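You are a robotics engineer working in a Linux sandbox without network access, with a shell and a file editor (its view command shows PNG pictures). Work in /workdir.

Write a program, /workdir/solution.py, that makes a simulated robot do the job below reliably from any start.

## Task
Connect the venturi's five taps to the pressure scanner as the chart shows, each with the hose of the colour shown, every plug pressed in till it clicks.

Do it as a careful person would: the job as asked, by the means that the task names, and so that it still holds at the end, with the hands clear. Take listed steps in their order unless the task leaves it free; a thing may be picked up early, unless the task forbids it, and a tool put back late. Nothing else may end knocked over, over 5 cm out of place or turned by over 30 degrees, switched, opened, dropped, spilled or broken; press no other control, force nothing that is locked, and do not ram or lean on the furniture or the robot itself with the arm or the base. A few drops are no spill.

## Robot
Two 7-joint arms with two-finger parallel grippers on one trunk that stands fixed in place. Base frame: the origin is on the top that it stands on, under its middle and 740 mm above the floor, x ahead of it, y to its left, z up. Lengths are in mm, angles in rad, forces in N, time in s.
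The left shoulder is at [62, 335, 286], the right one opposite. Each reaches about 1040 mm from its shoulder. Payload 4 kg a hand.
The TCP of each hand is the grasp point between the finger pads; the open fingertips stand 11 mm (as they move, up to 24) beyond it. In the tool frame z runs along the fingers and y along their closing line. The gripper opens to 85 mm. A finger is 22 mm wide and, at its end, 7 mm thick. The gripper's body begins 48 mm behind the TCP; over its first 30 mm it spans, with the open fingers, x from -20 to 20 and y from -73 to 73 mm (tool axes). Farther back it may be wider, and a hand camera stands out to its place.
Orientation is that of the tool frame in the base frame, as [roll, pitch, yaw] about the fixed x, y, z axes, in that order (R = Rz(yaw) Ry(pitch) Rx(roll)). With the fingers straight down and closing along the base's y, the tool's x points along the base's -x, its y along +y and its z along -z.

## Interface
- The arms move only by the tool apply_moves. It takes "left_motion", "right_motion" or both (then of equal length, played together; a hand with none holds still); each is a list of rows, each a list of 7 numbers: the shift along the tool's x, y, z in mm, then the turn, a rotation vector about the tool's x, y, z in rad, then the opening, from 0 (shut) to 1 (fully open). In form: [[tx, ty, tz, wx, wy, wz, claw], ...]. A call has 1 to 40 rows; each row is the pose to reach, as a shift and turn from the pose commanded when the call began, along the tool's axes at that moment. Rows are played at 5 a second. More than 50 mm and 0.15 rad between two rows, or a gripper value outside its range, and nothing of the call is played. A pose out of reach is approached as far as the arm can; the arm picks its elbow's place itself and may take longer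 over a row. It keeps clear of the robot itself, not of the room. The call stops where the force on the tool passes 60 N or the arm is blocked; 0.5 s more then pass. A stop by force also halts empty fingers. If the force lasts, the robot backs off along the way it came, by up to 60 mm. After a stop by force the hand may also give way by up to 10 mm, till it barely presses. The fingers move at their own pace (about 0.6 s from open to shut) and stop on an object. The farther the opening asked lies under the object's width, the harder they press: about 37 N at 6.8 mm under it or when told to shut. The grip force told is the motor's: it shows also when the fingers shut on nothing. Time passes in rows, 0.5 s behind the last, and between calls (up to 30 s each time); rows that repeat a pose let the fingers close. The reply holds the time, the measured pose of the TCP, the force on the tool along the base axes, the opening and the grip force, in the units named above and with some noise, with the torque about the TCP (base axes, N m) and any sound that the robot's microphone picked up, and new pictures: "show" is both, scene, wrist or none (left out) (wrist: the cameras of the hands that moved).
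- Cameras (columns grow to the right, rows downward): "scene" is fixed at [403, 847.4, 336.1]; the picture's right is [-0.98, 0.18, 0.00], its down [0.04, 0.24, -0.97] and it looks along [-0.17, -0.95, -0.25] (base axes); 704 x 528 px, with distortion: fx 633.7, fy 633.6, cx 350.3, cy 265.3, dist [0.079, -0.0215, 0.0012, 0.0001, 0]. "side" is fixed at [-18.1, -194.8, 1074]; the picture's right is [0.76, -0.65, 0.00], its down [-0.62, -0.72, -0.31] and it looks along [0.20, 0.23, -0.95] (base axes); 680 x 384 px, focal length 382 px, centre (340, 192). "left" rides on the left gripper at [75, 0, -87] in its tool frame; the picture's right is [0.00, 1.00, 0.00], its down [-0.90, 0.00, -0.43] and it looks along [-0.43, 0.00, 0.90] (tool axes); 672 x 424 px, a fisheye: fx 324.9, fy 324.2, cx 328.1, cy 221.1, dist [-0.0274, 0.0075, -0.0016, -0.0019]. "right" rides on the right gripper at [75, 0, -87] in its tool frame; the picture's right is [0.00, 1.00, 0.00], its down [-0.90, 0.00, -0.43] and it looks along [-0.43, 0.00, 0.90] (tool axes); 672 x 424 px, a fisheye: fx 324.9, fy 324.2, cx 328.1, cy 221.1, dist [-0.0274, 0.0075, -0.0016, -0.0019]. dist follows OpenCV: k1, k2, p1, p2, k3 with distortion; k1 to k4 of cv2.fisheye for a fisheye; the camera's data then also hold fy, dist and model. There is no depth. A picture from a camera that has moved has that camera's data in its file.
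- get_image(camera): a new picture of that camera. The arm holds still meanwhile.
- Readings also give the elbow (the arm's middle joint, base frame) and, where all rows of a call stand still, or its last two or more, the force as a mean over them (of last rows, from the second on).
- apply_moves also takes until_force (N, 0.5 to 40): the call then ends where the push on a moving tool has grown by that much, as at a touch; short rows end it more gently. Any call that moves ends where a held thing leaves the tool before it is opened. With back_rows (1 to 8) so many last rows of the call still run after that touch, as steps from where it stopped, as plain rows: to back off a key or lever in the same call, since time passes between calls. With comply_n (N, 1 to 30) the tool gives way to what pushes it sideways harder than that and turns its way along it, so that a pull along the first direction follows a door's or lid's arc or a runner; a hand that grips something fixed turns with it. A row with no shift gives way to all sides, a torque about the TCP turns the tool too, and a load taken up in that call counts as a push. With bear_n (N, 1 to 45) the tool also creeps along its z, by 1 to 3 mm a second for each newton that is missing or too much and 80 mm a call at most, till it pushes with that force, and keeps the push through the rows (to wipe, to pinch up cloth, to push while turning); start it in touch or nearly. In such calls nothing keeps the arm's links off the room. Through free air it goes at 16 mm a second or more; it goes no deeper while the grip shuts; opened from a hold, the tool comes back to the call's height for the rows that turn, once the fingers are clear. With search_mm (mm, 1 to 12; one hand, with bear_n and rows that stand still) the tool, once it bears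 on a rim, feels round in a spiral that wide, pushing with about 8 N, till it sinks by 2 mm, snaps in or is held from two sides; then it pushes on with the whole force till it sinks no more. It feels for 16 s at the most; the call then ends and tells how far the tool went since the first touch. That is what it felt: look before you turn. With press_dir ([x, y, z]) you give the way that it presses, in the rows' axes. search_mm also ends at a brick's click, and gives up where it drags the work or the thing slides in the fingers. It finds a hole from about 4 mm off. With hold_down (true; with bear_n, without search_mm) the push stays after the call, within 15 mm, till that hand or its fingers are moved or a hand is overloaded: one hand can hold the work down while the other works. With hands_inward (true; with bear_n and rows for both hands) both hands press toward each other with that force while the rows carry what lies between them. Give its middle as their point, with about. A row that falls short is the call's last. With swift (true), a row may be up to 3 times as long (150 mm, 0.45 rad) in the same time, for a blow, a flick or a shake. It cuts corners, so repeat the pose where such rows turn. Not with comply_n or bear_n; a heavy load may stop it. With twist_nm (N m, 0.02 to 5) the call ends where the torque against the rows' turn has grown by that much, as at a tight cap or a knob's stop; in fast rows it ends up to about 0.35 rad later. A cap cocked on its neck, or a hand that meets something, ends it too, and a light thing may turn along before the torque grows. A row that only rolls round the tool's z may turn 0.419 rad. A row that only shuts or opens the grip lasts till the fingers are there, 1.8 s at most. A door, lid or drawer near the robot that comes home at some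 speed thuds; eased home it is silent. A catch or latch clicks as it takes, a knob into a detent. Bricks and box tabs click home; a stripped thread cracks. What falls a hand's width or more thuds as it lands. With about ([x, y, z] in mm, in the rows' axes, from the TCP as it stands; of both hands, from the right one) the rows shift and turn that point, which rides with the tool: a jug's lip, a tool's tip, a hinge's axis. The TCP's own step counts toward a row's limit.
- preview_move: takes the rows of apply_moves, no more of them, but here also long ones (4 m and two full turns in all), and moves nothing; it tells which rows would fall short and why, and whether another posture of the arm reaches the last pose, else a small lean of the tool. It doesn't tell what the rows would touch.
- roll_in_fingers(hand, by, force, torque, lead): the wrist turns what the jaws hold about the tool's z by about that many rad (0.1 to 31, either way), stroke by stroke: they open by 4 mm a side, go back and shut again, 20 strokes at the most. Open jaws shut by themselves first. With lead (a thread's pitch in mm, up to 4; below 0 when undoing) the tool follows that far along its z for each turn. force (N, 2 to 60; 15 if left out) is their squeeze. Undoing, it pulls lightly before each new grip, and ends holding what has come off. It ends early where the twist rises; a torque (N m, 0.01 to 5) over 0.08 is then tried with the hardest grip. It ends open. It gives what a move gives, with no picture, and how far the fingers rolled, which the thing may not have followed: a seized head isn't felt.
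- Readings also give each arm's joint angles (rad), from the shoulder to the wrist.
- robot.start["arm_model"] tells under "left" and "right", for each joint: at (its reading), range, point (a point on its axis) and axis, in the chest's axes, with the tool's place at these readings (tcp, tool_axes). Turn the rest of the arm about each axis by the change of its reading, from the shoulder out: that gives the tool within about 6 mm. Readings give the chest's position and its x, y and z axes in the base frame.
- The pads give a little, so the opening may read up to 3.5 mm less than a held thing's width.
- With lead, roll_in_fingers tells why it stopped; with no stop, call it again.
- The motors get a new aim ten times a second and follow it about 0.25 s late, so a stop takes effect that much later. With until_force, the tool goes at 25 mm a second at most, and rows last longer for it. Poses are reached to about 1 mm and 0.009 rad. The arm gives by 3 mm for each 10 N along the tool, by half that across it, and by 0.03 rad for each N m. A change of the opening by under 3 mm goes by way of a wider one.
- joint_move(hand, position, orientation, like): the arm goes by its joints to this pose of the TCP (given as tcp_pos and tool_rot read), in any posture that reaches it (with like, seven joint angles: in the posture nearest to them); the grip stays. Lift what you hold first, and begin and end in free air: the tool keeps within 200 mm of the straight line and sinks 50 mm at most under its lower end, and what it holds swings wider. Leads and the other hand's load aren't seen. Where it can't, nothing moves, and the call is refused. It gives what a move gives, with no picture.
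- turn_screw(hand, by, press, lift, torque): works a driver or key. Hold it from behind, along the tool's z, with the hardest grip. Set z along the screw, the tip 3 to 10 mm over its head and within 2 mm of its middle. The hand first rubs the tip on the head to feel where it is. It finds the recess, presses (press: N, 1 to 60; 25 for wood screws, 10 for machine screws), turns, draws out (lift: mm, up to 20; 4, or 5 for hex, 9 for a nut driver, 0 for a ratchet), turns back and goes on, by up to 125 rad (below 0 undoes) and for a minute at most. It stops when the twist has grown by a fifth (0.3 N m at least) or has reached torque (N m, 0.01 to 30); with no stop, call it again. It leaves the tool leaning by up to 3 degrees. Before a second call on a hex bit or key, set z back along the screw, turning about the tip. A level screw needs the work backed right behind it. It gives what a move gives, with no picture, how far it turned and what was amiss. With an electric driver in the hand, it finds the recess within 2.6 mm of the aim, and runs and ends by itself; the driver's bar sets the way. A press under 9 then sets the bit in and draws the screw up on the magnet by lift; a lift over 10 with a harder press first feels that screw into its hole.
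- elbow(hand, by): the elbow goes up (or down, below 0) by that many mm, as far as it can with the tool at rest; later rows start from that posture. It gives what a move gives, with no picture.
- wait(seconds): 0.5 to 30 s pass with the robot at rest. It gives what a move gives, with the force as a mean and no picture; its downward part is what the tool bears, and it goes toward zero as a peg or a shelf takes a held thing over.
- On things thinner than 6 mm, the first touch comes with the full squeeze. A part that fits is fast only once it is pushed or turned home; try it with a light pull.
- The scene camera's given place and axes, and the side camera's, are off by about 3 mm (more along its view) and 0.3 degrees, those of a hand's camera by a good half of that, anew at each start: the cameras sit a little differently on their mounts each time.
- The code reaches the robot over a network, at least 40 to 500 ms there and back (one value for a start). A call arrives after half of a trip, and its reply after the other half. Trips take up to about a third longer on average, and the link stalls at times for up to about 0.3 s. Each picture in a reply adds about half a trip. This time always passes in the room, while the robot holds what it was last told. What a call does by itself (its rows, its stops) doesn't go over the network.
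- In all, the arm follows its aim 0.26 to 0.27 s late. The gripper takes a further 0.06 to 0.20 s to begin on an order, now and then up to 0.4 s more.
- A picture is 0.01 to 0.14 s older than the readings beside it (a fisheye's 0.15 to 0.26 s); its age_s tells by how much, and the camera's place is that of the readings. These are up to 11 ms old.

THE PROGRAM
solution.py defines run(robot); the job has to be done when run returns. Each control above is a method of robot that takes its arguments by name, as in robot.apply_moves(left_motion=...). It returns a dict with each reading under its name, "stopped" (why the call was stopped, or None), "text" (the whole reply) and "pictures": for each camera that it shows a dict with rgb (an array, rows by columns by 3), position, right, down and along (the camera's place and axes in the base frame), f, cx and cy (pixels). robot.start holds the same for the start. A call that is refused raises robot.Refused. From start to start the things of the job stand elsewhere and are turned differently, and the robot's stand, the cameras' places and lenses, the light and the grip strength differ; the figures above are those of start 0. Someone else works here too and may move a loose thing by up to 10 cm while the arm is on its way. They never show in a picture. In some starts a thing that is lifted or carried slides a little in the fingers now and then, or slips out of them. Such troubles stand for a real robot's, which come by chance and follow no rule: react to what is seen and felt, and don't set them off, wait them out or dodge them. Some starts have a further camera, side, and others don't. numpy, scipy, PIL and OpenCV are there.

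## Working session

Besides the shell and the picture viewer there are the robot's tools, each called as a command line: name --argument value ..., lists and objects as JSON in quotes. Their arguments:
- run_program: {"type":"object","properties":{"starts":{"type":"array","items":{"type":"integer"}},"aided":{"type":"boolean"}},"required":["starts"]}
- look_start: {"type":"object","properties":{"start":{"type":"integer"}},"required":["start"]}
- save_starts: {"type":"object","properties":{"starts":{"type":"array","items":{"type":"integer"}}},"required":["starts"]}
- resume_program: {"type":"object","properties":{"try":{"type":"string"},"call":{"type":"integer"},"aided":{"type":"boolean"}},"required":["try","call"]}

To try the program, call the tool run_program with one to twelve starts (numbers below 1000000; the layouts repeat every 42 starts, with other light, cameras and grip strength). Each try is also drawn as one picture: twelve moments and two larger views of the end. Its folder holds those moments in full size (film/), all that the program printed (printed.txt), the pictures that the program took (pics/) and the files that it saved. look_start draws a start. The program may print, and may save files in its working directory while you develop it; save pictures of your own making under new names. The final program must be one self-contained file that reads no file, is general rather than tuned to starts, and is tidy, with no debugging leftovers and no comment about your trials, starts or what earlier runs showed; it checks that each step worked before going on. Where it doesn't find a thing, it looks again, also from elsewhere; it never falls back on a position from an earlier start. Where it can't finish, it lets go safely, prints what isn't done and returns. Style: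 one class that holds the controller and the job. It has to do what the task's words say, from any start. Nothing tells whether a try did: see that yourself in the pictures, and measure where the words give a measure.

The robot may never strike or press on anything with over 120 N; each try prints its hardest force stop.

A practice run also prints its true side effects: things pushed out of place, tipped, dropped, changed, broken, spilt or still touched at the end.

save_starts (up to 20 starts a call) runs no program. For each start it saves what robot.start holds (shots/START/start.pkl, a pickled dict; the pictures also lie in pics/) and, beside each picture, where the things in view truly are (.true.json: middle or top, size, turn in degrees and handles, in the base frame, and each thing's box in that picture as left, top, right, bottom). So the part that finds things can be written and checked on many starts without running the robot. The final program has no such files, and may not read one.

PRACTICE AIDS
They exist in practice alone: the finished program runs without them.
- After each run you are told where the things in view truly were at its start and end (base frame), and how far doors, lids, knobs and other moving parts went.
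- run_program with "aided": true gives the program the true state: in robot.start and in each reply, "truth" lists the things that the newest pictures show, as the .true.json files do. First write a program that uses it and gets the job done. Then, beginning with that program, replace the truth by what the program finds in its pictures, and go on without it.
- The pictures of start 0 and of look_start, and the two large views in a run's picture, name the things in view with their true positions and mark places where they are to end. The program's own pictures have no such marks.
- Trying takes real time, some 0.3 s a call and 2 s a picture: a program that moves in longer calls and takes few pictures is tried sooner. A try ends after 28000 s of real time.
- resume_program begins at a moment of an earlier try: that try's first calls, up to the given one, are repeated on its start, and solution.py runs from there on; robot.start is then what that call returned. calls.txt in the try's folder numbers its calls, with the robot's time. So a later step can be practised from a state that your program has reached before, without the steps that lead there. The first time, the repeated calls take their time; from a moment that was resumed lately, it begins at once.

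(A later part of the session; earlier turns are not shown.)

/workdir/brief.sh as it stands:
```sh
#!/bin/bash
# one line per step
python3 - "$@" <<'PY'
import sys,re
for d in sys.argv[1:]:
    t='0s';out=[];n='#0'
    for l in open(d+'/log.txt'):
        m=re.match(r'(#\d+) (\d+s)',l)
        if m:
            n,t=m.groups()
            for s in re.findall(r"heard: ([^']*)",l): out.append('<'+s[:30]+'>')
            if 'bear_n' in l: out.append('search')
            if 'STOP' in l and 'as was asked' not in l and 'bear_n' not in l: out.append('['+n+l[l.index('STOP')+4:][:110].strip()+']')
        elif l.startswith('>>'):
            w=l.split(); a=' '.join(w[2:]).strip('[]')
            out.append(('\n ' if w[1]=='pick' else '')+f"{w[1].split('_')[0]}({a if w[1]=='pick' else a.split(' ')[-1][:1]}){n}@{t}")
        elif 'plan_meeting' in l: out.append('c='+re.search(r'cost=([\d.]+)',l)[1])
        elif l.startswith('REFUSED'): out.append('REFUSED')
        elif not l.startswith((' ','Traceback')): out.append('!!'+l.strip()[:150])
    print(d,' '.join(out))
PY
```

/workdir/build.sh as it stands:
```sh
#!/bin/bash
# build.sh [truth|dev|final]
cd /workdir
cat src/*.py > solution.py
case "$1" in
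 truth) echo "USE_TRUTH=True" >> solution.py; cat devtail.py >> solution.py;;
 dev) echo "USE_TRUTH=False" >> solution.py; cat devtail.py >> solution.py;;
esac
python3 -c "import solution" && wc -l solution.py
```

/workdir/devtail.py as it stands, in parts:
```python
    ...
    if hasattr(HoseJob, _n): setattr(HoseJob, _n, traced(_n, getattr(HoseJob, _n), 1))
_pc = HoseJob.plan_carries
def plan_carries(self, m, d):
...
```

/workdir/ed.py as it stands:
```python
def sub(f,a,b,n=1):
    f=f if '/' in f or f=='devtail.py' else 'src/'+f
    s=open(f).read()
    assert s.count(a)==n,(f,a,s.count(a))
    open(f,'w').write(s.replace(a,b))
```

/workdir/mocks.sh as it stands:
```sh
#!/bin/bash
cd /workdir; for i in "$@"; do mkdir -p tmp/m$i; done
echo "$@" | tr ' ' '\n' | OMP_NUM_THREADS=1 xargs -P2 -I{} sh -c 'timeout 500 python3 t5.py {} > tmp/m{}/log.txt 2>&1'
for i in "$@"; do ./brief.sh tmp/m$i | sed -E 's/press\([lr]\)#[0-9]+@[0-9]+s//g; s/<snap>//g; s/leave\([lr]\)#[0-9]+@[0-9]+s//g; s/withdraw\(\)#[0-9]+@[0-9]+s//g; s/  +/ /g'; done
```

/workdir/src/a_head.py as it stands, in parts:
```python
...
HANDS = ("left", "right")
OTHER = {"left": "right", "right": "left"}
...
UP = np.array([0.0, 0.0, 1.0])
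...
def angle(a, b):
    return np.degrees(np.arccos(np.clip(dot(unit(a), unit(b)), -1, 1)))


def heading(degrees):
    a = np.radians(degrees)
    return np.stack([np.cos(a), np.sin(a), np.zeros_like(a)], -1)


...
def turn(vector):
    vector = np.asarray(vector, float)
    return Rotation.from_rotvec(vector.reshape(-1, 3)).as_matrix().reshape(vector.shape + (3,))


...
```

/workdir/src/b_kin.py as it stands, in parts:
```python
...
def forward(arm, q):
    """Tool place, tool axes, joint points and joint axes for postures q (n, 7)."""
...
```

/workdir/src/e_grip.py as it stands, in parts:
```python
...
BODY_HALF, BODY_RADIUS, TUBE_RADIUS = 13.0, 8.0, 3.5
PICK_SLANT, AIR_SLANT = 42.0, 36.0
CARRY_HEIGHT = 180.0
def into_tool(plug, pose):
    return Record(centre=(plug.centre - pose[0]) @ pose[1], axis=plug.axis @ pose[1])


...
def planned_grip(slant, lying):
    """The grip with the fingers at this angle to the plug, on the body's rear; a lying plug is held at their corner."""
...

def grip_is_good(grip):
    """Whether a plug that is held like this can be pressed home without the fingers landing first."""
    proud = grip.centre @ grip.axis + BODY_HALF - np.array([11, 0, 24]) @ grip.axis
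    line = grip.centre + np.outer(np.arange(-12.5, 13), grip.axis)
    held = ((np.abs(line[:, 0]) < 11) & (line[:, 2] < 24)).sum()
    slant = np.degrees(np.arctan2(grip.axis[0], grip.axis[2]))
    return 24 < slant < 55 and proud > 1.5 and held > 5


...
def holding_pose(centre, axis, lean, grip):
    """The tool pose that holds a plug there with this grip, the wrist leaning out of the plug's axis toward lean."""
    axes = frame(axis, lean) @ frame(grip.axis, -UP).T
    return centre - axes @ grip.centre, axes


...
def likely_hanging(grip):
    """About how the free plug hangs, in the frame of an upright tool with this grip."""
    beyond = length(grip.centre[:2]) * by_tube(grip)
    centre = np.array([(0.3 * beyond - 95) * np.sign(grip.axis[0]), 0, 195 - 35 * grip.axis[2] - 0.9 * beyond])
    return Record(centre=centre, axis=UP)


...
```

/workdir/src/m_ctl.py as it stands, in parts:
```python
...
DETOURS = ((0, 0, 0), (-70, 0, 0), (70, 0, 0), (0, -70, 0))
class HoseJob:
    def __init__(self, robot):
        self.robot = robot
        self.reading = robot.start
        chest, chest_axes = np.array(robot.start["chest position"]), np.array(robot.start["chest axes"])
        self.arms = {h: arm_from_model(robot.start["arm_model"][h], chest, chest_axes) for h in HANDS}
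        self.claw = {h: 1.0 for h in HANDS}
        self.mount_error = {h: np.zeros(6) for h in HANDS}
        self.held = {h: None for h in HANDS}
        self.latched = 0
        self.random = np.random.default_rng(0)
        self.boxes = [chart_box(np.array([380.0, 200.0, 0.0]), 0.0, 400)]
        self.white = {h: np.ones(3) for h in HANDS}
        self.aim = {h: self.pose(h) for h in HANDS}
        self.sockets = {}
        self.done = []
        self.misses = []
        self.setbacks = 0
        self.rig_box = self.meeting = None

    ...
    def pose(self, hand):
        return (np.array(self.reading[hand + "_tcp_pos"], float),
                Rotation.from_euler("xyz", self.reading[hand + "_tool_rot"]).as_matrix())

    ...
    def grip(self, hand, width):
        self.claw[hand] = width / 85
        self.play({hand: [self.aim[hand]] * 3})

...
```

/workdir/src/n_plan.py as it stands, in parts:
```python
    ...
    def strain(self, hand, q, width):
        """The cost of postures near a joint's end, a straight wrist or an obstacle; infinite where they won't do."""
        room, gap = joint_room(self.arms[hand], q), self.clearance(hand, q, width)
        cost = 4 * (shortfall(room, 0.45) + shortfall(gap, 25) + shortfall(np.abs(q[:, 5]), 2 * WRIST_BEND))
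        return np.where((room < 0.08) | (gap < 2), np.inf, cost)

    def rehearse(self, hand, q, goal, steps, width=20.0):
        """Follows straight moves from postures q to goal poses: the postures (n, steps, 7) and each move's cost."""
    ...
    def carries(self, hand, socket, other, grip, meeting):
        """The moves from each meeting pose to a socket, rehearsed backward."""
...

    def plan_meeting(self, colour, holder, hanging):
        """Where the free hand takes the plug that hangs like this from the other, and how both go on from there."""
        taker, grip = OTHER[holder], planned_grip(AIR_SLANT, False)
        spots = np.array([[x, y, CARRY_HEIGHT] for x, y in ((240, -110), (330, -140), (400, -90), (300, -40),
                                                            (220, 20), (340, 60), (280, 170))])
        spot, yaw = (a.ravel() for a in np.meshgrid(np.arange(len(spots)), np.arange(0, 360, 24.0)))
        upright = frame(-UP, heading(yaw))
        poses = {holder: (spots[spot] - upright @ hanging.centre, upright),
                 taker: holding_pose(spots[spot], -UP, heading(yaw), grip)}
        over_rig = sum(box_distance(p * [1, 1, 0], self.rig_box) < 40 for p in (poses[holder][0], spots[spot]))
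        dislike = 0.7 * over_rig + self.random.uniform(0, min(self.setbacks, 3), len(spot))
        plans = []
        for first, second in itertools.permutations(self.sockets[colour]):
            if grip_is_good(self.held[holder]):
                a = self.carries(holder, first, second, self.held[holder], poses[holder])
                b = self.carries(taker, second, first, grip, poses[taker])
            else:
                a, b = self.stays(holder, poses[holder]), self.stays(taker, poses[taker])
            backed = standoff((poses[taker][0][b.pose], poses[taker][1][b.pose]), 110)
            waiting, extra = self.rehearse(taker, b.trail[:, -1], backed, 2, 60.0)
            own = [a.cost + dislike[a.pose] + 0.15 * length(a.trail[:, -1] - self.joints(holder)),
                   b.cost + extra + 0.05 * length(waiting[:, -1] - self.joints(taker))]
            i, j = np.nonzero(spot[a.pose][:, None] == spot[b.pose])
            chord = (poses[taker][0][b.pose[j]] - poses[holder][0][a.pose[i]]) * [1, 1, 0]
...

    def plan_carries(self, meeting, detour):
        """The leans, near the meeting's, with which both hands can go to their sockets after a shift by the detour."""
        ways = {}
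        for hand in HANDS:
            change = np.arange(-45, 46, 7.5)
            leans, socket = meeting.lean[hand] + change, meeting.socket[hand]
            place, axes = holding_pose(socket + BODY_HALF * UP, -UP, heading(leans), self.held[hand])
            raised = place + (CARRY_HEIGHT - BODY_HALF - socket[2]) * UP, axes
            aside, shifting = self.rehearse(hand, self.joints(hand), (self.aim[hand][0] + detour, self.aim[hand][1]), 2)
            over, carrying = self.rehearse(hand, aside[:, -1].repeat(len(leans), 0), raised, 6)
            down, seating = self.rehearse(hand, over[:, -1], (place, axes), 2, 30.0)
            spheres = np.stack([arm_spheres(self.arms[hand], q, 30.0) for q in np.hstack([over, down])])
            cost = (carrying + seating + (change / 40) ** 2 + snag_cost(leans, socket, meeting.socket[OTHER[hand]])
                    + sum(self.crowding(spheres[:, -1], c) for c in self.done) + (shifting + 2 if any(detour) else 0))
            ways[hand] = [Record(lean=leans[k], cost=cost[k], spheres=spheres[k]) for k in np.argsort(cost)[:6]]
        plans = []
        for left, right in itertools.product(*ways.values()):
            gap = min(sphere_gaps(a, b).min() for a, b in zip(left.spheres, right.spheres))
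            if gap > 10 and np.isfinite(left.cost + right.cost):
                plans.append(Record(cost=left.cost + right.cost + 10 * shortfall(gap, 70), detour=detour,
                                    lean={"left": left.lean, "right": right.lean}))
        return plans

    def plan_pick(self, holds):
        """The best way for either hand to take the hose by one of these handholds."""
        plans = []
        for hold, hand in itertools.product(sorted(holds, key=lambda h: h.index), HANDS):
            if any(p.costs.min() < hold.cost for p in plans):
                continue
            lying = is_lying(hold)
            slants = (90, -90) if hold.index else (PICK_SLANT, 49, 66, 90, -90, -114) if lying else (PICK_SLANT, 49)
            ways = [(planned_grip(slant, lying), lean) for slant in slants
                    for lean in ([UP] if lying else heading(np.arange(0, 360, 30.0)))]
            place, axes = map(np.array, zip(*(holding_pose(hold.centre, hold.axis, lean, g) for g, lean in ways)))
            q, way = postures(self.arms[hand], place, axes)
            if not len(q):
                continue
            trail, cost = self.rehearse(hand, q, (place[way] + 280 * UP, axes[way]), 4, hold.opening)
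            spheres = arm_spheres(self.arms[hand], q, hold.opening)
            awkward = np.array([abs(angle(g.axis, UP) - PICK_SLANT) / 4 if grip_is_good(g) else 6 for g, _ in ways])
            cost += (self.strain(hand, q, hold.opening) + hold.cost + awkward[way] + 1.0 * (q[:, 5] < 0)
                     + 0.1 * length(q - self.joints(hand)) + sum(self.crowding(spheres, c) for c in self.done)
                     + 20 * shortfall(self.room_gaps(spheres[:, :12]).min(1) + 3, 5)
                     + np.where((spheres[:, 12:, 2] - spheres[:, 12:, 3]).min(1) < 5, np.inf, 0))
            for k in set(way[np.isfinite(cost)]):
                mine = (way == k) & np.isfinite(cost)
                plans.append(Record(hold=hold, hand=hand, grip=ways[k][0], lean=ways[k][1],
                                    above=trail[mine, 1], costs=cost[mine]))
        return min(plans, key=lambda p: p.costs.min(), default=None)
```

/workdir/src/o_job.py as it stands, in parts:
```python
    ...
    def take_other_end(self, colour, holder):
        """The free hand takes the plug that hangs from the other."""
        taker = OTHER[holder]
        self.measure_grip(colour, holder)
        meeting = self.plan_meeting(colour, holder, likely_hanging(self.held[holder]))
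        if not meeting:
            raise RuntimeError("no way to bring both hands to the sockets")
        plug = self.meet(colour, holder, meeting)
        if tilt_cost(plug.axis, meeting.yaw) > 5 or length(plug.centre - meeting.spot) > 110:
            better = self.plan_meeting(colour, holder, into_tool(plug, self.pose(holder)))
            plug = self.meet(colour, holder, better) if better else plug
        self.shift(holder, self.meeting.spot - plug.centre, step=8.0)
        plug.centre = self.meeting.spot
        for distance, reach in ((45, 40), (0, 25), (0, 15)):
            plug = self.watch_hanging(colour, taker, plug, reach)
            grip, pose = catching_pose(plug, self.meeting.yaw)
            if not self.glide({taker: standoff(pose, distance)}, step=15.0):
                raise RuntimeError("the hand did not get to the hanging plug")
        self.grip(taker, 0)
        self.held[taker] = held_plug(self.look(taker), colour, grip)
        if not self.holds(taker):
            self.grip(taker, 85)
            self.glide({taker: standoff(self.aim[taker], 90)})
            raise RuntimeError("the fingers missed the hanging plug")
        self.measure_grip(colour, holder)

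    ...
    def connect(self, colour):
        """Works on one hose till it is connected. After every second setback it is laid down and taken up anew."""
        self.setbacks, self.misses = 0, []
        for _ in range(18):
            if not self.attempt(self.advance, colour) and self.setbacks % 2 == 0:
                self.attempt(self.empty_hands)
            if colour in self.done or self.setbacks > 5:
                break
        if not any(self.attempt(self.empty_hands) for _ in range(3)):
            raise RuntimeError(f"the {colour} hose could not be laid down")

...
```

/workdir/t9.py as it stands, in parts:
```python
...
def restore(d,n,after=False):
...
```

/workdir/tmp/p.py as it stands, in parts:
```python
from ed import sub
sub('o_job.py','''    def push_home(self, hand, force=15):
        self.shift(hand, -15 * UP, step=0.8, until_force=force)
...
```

```bash
cd /workdir && python3 - <<'E'
from ed import sub
sub('e_grip.py','''def grip_is_good(grip):''','''def sagged(grip):
    """The grip once the hose has turned the plug a little in the fingers."""
    return Record(centre=grip.centre, axis=turn([0, np.radians(SAG), 0]) @ grip.axis)


def grip_is_good(grip):''')
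sub('e_grip.py','PICK_SLANT, AIR_SLANT = 42.0, 36.0','PICK_SLANT, AIR_SLANT, SAG = 42.0, 36.0, 4.0')
sub('n_plan.py','a = self.carries(holder, first, second, self.held[holder], poses[holder])','a = self.carries(holder, first, second, sagged(self.held[holder]), poses[holder])')
sub('n_plan.py','b = self.carries(taker, second, first, grip, poses[taker])','b = self.carries(taker, second, first, sagged(grip), poses[taker])')
E
./build.sh dev; cat > e20.py <<'E'
from t9 import *
import glob,re,io,contextlib
rs=np.random.default_rng(1)
def outcome(j,holder,mt,shift,s1,s2):
    taker=OTHER[holder]; keep=dict(j.held),dict(j.reading),dict(j.aim)
    g=planned_grip(AIR_SLANT+s2,False)
    p,r=forward(j.arms[holder],mt.start[holder])[:2]
    goal={holder:(p[0]+r[0]@shift,r[0]),taker:holding_pose(mt.spot,-UP,heading(mt.yaw),g)}
    for h in HANDS:
        q=j.rehearse(h,mt.start[h],goal[h],3)[0][0,-1]; j.reading[h+'_joint angles']=q; j.aim[h]=goal[h]
    j.held={holder:Record(centre=j.held[holder].centre,axis=turn([0,np.radians(s1),0])@j.held[holder].axis),taker:g}
    c=min([p.cost for d in DETOURS for p in j.plan_carries(mt,d)],default=99)
    j.held,j.reading,j.aim=keep
    return c
for d in sys.argv[2:]:
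    L=open(d+'/log.txt').read().split('\n'); d=d[5:]
    for i,l in enumerate(L):
        if l.startswith('>> take_other') and l[19] in sys.argv[1]:
            colour,holder=l[19:-1].split()
            prev=next(int(m[1]) for x in L[i::-1] if (m:=re.match(r'#(\d+)',x))); nxt=next(int(m[1]) for x in L[i:] if (m:=re.match(r'#(\d+)',x)))
            j,m=restore(d,prev); j.held=restore(d,nxt)[0].held
            if not grip_is_good(j.held[holder]): continue
            row=[]
            for SAG in (0,4):
                with contextlib.redirect_stdout(io.StringIO()):
                    mt=j.plan_meeting(colour,holder,likely_hanging(j.held[holder]))
                    row.append(f'{mt.cost:5.1f} {mt.lean[holder]:3.0f}/{mt.lean[OTHER[holder]]:3.0f} '+str(np.array([outcome(j,holder,mt,np.array(s),a,b) for s,a,b in(((0,55,-5),0,0),((0,-55,-5),1,1),((0,55,-5),5,4),((0,-55,-5),5,4))]).round().astype(int)) if mt else None)
            print(d[9:],colour[0],holder[0],*row)
E
export OMP_NUM_THREADS=1; python3 e20.py b runs/022_start{86,87,88,89,90,94} > tmp/x1 & python3 e20.py b runs/022_start{95,96,97,98,100,101} > tmp/x2; wait; cat tmp/x1 tmp/x2
```

```text
1657 solution.py
86 b l  16.4 270/330 [11 12 13 13]  16.4 270/330 [11 12 13 13]
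87 b r   2.1 180/  0 [0 5 2 6]   2.1 180/  0 [0 5 2 6]
88 b l  17.4 270/315 [10 11 14 14]  17.4 270/315 [10 11 14 14]
89 b r   4.9 180/315 [1 2 3 3]   4.9 180/315 [1 2 3 3]
90 b l   7.3 300/180 [4 4 4 4]   7.3 300/180 [4 4 4 4]
94 b l   6.6 315/180 [3 4 5 5]   6.6 315/180 [3 4 5 5]
95 b r   1.3 300/225 [0 0 0 0]   1.3 300/225 [0 0 0 0]
96 b l   6.9 315/180 [4 4 5 5]   6.9 315/180 [4 4 5 5]
97 b l  16.4 255/330 [ 9 10 13 13]  16.4 255/330 [ 9 10 13 13]
98 b r   3.5 195/300 [1 6 2 7]   3.5 195/300 [1 6 2 7]
100 b r   2.6 180/345 [1 1 3 3]   2.6 180/345 [1 1 3 3]
101 b l   3.1 330/180 [2 2 2 2]   3.1 330/180 [2 2 2 2]
```

```bash
cd /workdir && cat > e21.py <<'E'
from t9 import *
import t9,glob,re,io,contextlib
for d in sys.argv[1:]:
    L=open(d+'/log.txt').read().split('\n'); d=d[5:]; row=[]
    for i,l in enumerate(L):
        if l.startswith('>> pick'):
            colour=l[9:-1]
            prev=next(int(m[1]) for x in L[i::-1] if (m:=re.match(r'#(\d+)',x))); nxt=next(int(m[1]) for x in L[i:] if (m:=re.match(r'#(\d+)',x)))
            j,m=restore(d,nxt); c=[]; t=time.time()
            for h in HANDS:
                for s in (36,42):
                    j.held={h:planned_grip(s,True),OTHER[h]:None}
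                    with contextlib.redirect_stdout(io.StringIO()): mt=j.plan_meeting(colour,h,likely_hanging(j.held[h]))
                    c.append(round(mt.cost) if mt else 99)
            row.append(f'{colour[0]}{c}')
    print(d[9:],*row,round(time.time()-t,1))
E
export OMP_NUM_THREADS=1; python3 e21.py runs/022_start{86,87,88,90} > tmp/x1 & python3 e21.py runs/022_start{95,96,97,98} > tmp/x2; wait; cat tmp/x1 tmp/x2
```

```text
86 r[5, 4, 3, 3] w[1, 2, 2, 2] y[6, 6, 4, 4] g[1, 1, 1, 1] b[6, 16, 4, 3] 8.2
87 r[4, 4, 2, 2] w[1, 1, 1, 1] y[6, 5, 4, 3] g[1, 1, 0, 0] b[6, 16, 2, 2] 7.5
88 w[1, 1, 1, 1] r[4, 4, 2, 2] y[4, 4, 3, 3] g[1, 1, 1, 1] b[4, 17, 5, 5] 9.2
90 r[7, 6, 5, 6] w[2, 2, 3, 4] y[4, 6, 5, 4] g[1, 1, 1, 1] b[5, 7, 3, 3] 9.1
95 y[3, 3, 2, 2] b[2, 2, 1, 1] w[2, 2, 2, 2] r[5, 6, 2, 1] g[2, 2, 1, 1] 6.8
96 r[6, 5, 5, 5] w[1, 1, 2, 1] y[6, 6, 4, 3] g[1, 1, 1, 1] b[3, 6, 1, 1] 7.3
97 r[5, 5, 2, 2] w[1, 1, 1, 2] y[4, 4, 3, 3] g[1, 2, 1, 1] b[4, 16, 3, 3] 8.4
98 r[5, 4, 3, 3] w[2, 2, 3, 4] y[6, 5, 5, 5] g[1, 1, 0, 1] b[7, 17, 4, 4] 9.3
```

```bash
cd /workdir && python3 - <<'E'
from ed import sub
sub('e_grip.py','PICK_SLANT, AIR_SLANT, SAG = 42.0, 36.0, 4.0','''PICK_SLANT, AIR_SLANT, SAG = 42, 36, 4  # degrees between the fingers and the plug
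GOOD_SLANTS, AWKWARD_SLANTS = (AIR_SLANT, PICK_SLANT, 47), (66, 90, -90, -114)''')
sub('n_plan.py','''    def plan_meeting(self, colour, holder, hanging):''','''    def plan_meeting(self, colour, holder, held, hanging):''')
sub('n_plan.py','if grip_is_good(self.held[holder]):','if grip_is_good(held):',2)
sub('n_plan.py','sagged(self.held[holder])','sagged(held)')
sub('n_plan.py','''    def plan_carries(''','''    def rate_grips(self, colour):
        """For each hand and slant, the cost of going on from that grip; an awkward one needs a change of hands."""
        costs = {}
        for hand, slant in itertools.product(HANDS, GOOD_SLANTS):
            grip = planned_grip(slant, True)
            meeting = self.plan_meeting(colour, hand, grip, likely_hanging(grip))
            costs[hand, slant] = (min(meeting.cost, 20) if meeting else 25) + abs(slant - PICK_SLANT) / 4
        costs.update({(h, slant): 4.5 + costs[OTHER[h], AIR_SLANT] for h in HANDS for slant in AWKWARD_SLANTS})
        return {key: cost - min(costs.values()) for key, cost in costs.items()}

    def plan_carries(''')
sub('n_plan.py','''            slants = (90, -90) if hold.index else (PICK_SLANT, 49, 66, 90, -90, -114) if lying else (PICK_SLANT, 49)
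            ways = [(planned_grip(slant, lying), lean) for slant in slants
                    for lean in ([UP] if lying else heading(np.arange(0, 360, 30.0)))]
''','''            slants = (90, -90) if hold.index else GOOD_SLANTS + AWKWARD_SLANTS if lying else GOOD_SLANTS
            leans = [UP] if lying else heading(np.arange(0, 360, 30.0))
            ways = [(planned_grip(slant, lying), lean) for slant in slants for lean in leans]
''')
sub('n_plan.py','''            awkward = np.array([abs(angle(g.axis, UP) - PICK_SLANT) / 4 if grip_is_good(g) else 6 for g, _ in ways])
            cost += (self.strain(hand, q, hold.opening) + hold.cost + awkward[way] + 1.0 * (q[:, 5] < 0)
''','''            onward = np.repeat([self.grip_costs[hand, slant] for slant in slants], len(leans))
            cost += (self.strain(hand, q, hold.opening) + hold.cost + onward[way] + (q[:, 5] < 0)
''')
sub('m_ctl.py','self.rig_box = self.meeting = None','self.rig_box = self.grip_costs = self.meeting = None')
sub('o_job.py','self.plan_meeting(colour, holder, likely_hanging(self.held[holder]))','self.plan_meeting(colour, holder, self.held[holder], likely_hanging(self.held[holder]))')
sub('o_job.py','self.plan_meeting(colour, holder, into_tool(plug, self.pose(holder)))','self.plan_meeting(colour, holder, self.held[holder], into_tool(plug, self.pose(holder)))')
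sub('o_job.py','''        self.setbacks, self.misses = 0, []
''','''        self.setbacks, self.misses = 0, []
        self.grip_costs = self.rate_grips(colour)
''')
sub('devtail.py',"_pc = HoseJob.plan_carries","""_rg = HoseJob.rate_grips
def rate_grips(self, colour):
    import contextlib, io
    with contextlib.redirect_stdout(io.StringIO()): r = _rg(self, colour)
    print('  = rate_grips x ->', [round(float(r[h, s]), 1) for h in HANDS for s in (36, 42, 47, 90)]); return r
HoseJob.rate_grips = rate_grips
_pc = HoseJob.plan_carries""")
E
./build.sh dev; awk 'length>120{print FILENAME": "FNR}' src/*.py; ./mocks.sh 13 2 4 0; grep -h -E "rate_grips|plan_pick" tmp/m13/log.txt | sed -E 's/.*-> //; s/hold=\{[^}]*\}//' | cut -c1-130; ./seg.sh 022_start88 47 82 170 | grep -v wait | cut -c1-150; ./seg.sh 022_start87 44 60 170 | grep -B3 -A2 thud
```

```text
1675 solution.py
tmp/m13 
 pick(red)#29@39s take(r)#43@45s c=2.31 plug(r)#59@58s 
 pick(blue)#82@66s take(r)#97@76s c=0.47 plug(b)#111@84s 
 pick(white)#135@94s take(l)#153@109s c=0.92 plug(w)#169@123s 
 pick(yellow)#192@132s take(r)#209@145s c=2.78 plug(y)#225@160s 
 pick(green)#249@169s take(l)#265@180s c=0.43 plug(g)#280@191s let(l)#280@191s take(r)#285@191s c=1.68 plug(g)#302@208s check()#320@208s plugged()#320@208s !!All five hoses are connected.
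tmp/m2 !!IndexError: list index out of range
tmp/m4 
 pick(red)#33@48s take(r)#47@54s c=2.33 plug(r)#63@67s 
 pick(white)#86@76s take(l)#103@89s c=1.68 plug(w)#121@107s 
 pick(yellow)#146@119s take(r)#164@136s c=2.53 plug(y)#178@143s 
 pick(green)#202@155s take(r)#216@162s c=0.19 plug(g)#229@167s let(r)#229@167s take(l)#234@167s c=0.63 plug(g)#249@178s 
 pick(blue)#271@185s take(r)#288@200s c=2.13 plug(b)#305@215s check()#323@215s plugged()#323@215s !!All five hoses are connected.
tmp/m0 
 pick(red)#29@39s take(l)#47@57s c=0.42 plug(r)#62@68s let(l)#62@68s take(r)#67@68s c=3.62 plug(r)#81@78s 
 pick(white)#105@86s take(l)#122@100s c=1.93 plug(w)#140@118s 
 pick(yellow)#165@130s take(r)#183@147s c=0.34 plug(y)#197@155s let(r)#197@155s take(l)#202@155s c=2.42 plug(y)#217@164s 
 pick(green)#242@175s take(r)#257@183s c=0.18 plug(g)#270@189s let(r)#270@189s take(l)#275@189s c=0.67 plug(g)#290@199s 
 pick(blue)#313@207s take(r)#328@216s c=1.01 plug(b)#342@224s check()#360@224s plugged()#360@224s !!All five hoses are connected.
[3.1, 2.1, 3.7, 6.3, 1.8, 0.0, 1.0, 7.6]
{ hand=right grip={centre=[-0.63  0.   25.05] axis=[0.67 0.   0.74]} lean=[0. 0. 1.] costs=[1.73 1.61 5.46]} (0.1s)
[2.3, 1.1, 2.5, 6.0, 1.5, 0.0, 2.1, 6.8]
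{ hand=right grip={centre=[-0.63  0.   25.05] axis=[0.67 0.   0.74]} lean=[0. 0. 1.] costs=[1.26 1.25 3.43]} (0.1s)
[1.3, 0.0, 2.5, 6.1, 1.6, 1.9, 3.2, 5.8]
{ hand=left grip={centre=[-0.63  0.   25.05] axis=[0.67 0.   0.74]} lean=[0. 0. 1.] costs=[0.3  0.3  0.73 4.65 1.43 1.39 1.39 5.02
[1.4, 2.4, 5.3, 5.9, 1.4, 0.0, 1.6, 5.9]
{ hand=right grip={centre=[-0.63  0.   25.05] axis=[0.67 0.   0.74]} lean=[0. 0. 1.] costs=[1.61 1.49 2.42 3.61]} (0.1s)
[1.7, 0.3, 1.7, 6.0, 1.5, 0.0, 1.4, 6.2]
{ hand=left grip={centre=[-0.  0. 17.] axis=[-1.  0.  0.]} lean=[0. 0. 1.] costs=[7.03 7.   7.   7.06 8.21 8.89 9.42]} (0.5s)
#47 108s apply l [ 273. -162. 304.9] F[-0. 0. -0.] w16.0 
>> take_other_end [white left]
 = held_plug {centre=[ 0.35 -0.67 26.77] axis=[ 0.69 -0.03 0.73] score=0.64} 
 = plan_meeting {cost=1.20 socket={left:[375.16 159.89 48.52] right:[254.85 50.24 50.02]} lean={left:60.00 right:300.00} yaw=288.00 spot=[ 330. -140. 
#49 114s joint l [ 295.2 -145.2 299.7] F[-1. -0. -0.] w16.0 q[ 0.49 0.91 -0.9 0.91 0.05 1.68 0.81] 
#50 118s joint l [ 325.5 -124.3 304.7] F[-0. -1. -0.] w16.0 q[ 0.5 0.81 -0.86 0.95 0.17 1.67 -0.12] 
#51 121s joint l [358.7 -99.5 321.5] F[-1. -0. -0.] w16.0 q[ 0.53 0.69 -0.74 0.99 0.25 1.65 -1.03] 
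#52 125s joint l [393.5 -69.9 349.7] F[-0. -0. -1.] w16.0 q[ 0.55 0.6 -0.69 1.02 0.37 1.64 -1.95] 
#53 129s joint r [ 359.4 -423.3 317.2] F[0. 0. 1.] w85.0 q[-0.29 0.13 0.23 1.72 -0.21 1.46 1.24] 
#54 133s joint r [ 369.6 -333.9 269.8] F[-1. -0. 0.] w85.0 q[-0.12 0.23 0.31 1.84 -0.42 1.42 0.32] 
#55 136s joint r [ 365.9 -251.5 231.8] F[ 1. 1. -0.] w85.0 q[ 0.07 0.33 0.42 1.96 -0.62 1.37 -0.61] 
 = hanging_plug {centre=[396.3 -39.1 199.58] axis=[-0.08 -0.13 -0.99] score=0.51} 
 = hanging_plug {centre=[395.98 -37.9 199.42] axis=[-0.08 -0.14 -0.99] score=0.51} 
 = plan_meeting {cost=11.75 socket={left:[375.16 159.89 48.52] right:[254.85 50.24 50.02]} lean={left:90.00 right:180.00} yaw=192.00 spot=[280. 170. 1
#59 152s joint l [466.8 64.1 342.1] F[-0. -1. -1.] w16.0 q[ 0.44 0.38 -0.43 1.35 0.41 1.4 -1.02] 
#60 156s joint l [489.1 229.3 338.1] F[-0. 1. -1.] w16.0 q[ 0.27 0.17 -0.27 1.67 0.49 1.17 -0.12] 
#61 160s joint l [439.7 385.2 319.8] F[ 0. 1. -0.] w16.0 q[ 0.09 -0.04 -0.09 2. 0.52 0.92 0.83] 
#62 163s joint l [590. 335.6 455.1] F[ 0. -0. -0.] w16.0 q[-0.15 -0.08 -0.27 2.02 1.17 0.26 0.67] 
REFUSED joint_move it found no way there; nothing moved [-0.15, -0.079, -0.269, 2.018, 1.173, 0.258, 0.674] [-0.669, -0.107, -0.713, 2.035, 1.846, -0.
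#63 172s apply l [504.5 109.6 434.9] F[-0. -0. -1.] w16.0 
#64 176s joint l [240.4 140. 317. ] F[-1. -0. -0.] w16.0 q[-1. -0.12 -1.01 2.05 2.52 -1.46 0.29] 
#65 177s joint l [308.7 184.3 330.6] F[ 0. 0. -1.] w16.0 q[-1.21 -0.36 -1.28 1.8 2.8 -1.46 0.2 ] 
#66 181s joint r [ 232.4 -235.8 239.6] F[ 1. -0. 1.] w85.0 q[ 0.46 0.23 0.19 1.99 -0.14 1.46 0.06] 
#67 184s joint r [ 237.5 -268. 281.2] F[-0. 0. 0.] w85.0 q[ 0.85 0.13 -0.03 2.02 0.33 1.55 0.74] 
#68 186s joint r [293.4 -84.5 259.9] F[-0. -1. -0.] w85.0 q[ 0.99 0.42 -0.51 1.86 0.75 1.53 0.82] 
#69 188s joint r [165. 146. 232.2] F[ 0. -1. 0.] w85.0 q[ 1.12 0.68 -0.99 1.7 1.16 1.48 0.9 ] 
 = hanging_plug {centre=[389.17 140.73 147.84] axis=[-0.09 -0.17 -0.98] score=0.70} 
 = hanging_plug {centre=[393.88 140.8 146.02] axis=[-0.13 -0.18 -0.98] score=0.68} 
#73 197s apply l [194.8 212.7 365.3] F[ 0. 0. -0.] w16.0 
 = hanging_plug {centre=[284.68 169.17 181.63] axis=[-0.16 -0.19 -0.97] score=0.69} 
#75 200s apply r [233.8 156.5 215.4] F[0. 1. 0.] w85.0 
 = hanging_plug {centre=[279.75 169.86 180.81] axis=[-0.18 -0.19 -0.96] score=0.67} 
 = hanging_plug {centre=[280.22 170.02 180.82] axis=[-0.19 -0.19 -0.96] score=0.67} 
#79 204s apply r [266.9 166.3 203.8] F[-0. -1. -0.] w85.0 ['right hand out of reach, approached as far as the arm can: row 3 (row 3: the arm would mee
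Setback: the hand did not get to the hanging plug
>> withdraw []
#80 205s apply l [194.7 212.4 371.3] F[ 1. -0. -1.] w16.0 r [266.5 166.3 204.1] F[-1. 0. -0.] w85.0 ['right hand out of reach, approached as far as th
>> take_other_end [white left]
 = held_plug {centre=[ 1.04 -0.42 25.18] axis=[ 0.7 -0.01 0.71] score=0.66} 
 = plan_meeting {cost=1.70 socket={left:[375.16 159.89 48.52] right:[254.85 50.24 50.02]} lean={left:60.00 right:150.00} yaw=144.00 spot=[ 240. -110. 
#82 210s joint r [279.8 46.9 234.6] F[0. 1. 0.] w85.0 q[ 0.6 0.46 -1.1 2. 1.14 1.17 1.09] 
```

```bash
cd /workdir && ls && tail -30 tmp/m2/log.txt && cat mocks.sh && wc -l src/*.py
```

```text
__pycache__
base.py
br.sh
brief.sh
build.sh
dev.py
devtail.py
e1.py
e10.py
e11.py
e12.py
e13.py
e14.py
e15.py
e16.py
e17.py
e18.py
e19.py
e2.py
e20.py
e21.py
e3.py
e4.py
e5.py
e6.py
e7.py
e8.py
e9.py
ed.py
mock.py
mocks.sh
mont.py
old
pics
q.py
res.py
runs
seg.sh
shots
show.py
sliptail.py
solution.py
src
st1.py
st2.py
st3.py
st4.py
st5.py
st6.py
st7.py
st8.py
st9.py
start0
t1.py
t10.py
t11.py
t2.py
t3.py
t4.py
t5.py
t6.py
t7.py
t8.py
t9.py
tmp
vw.py
Traceback (most recent call last):
  File "/workdir/t5.py", line 7, in <module>
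    c=[t for t in m.start['truth'] if t['name']=='hose chart'][0]
      ~~~~~~~~~~~~~~~~~~~~~~~~~~~~~~~~~~~~~~~~~~~~~~~~~~~~~~~~^^^
IndexError: list index out of range
#!/bin/bash
cd /workdir; for i in "$@"; do mkdir -p tmp/m$i; done
echo "$@" | tr ' ' '\n' | OMP_NUM_THREADS=1 xargs -P2 -I{} sh -c 'timeout 500 python3 t5.py {} > tmp/m{}/log.txt 2>&1'
for i in "$@"; do ./brief.sh tmp/m$i | sed -E 's/press\([lr]\)#[0-9]+@[0-9]+s//g; s/<snap>//g; s/leave\([lr]\)#[0-9]+@[0-9]+s//g; s/withdraw\(\)#[0-9]+@[0-9]+s//g; s/  +/ /g'; done
  108 src/a_head.py
  113 src/b_kin.py
   61 src/c_cam.py
  140 src/d_rig.py
  109 src/e_grip.py
  244 src/f_see.py
  226 src/m_ctl.py
  184 src/n_plan.py
  406 src/o_job.py
 1591 total
```

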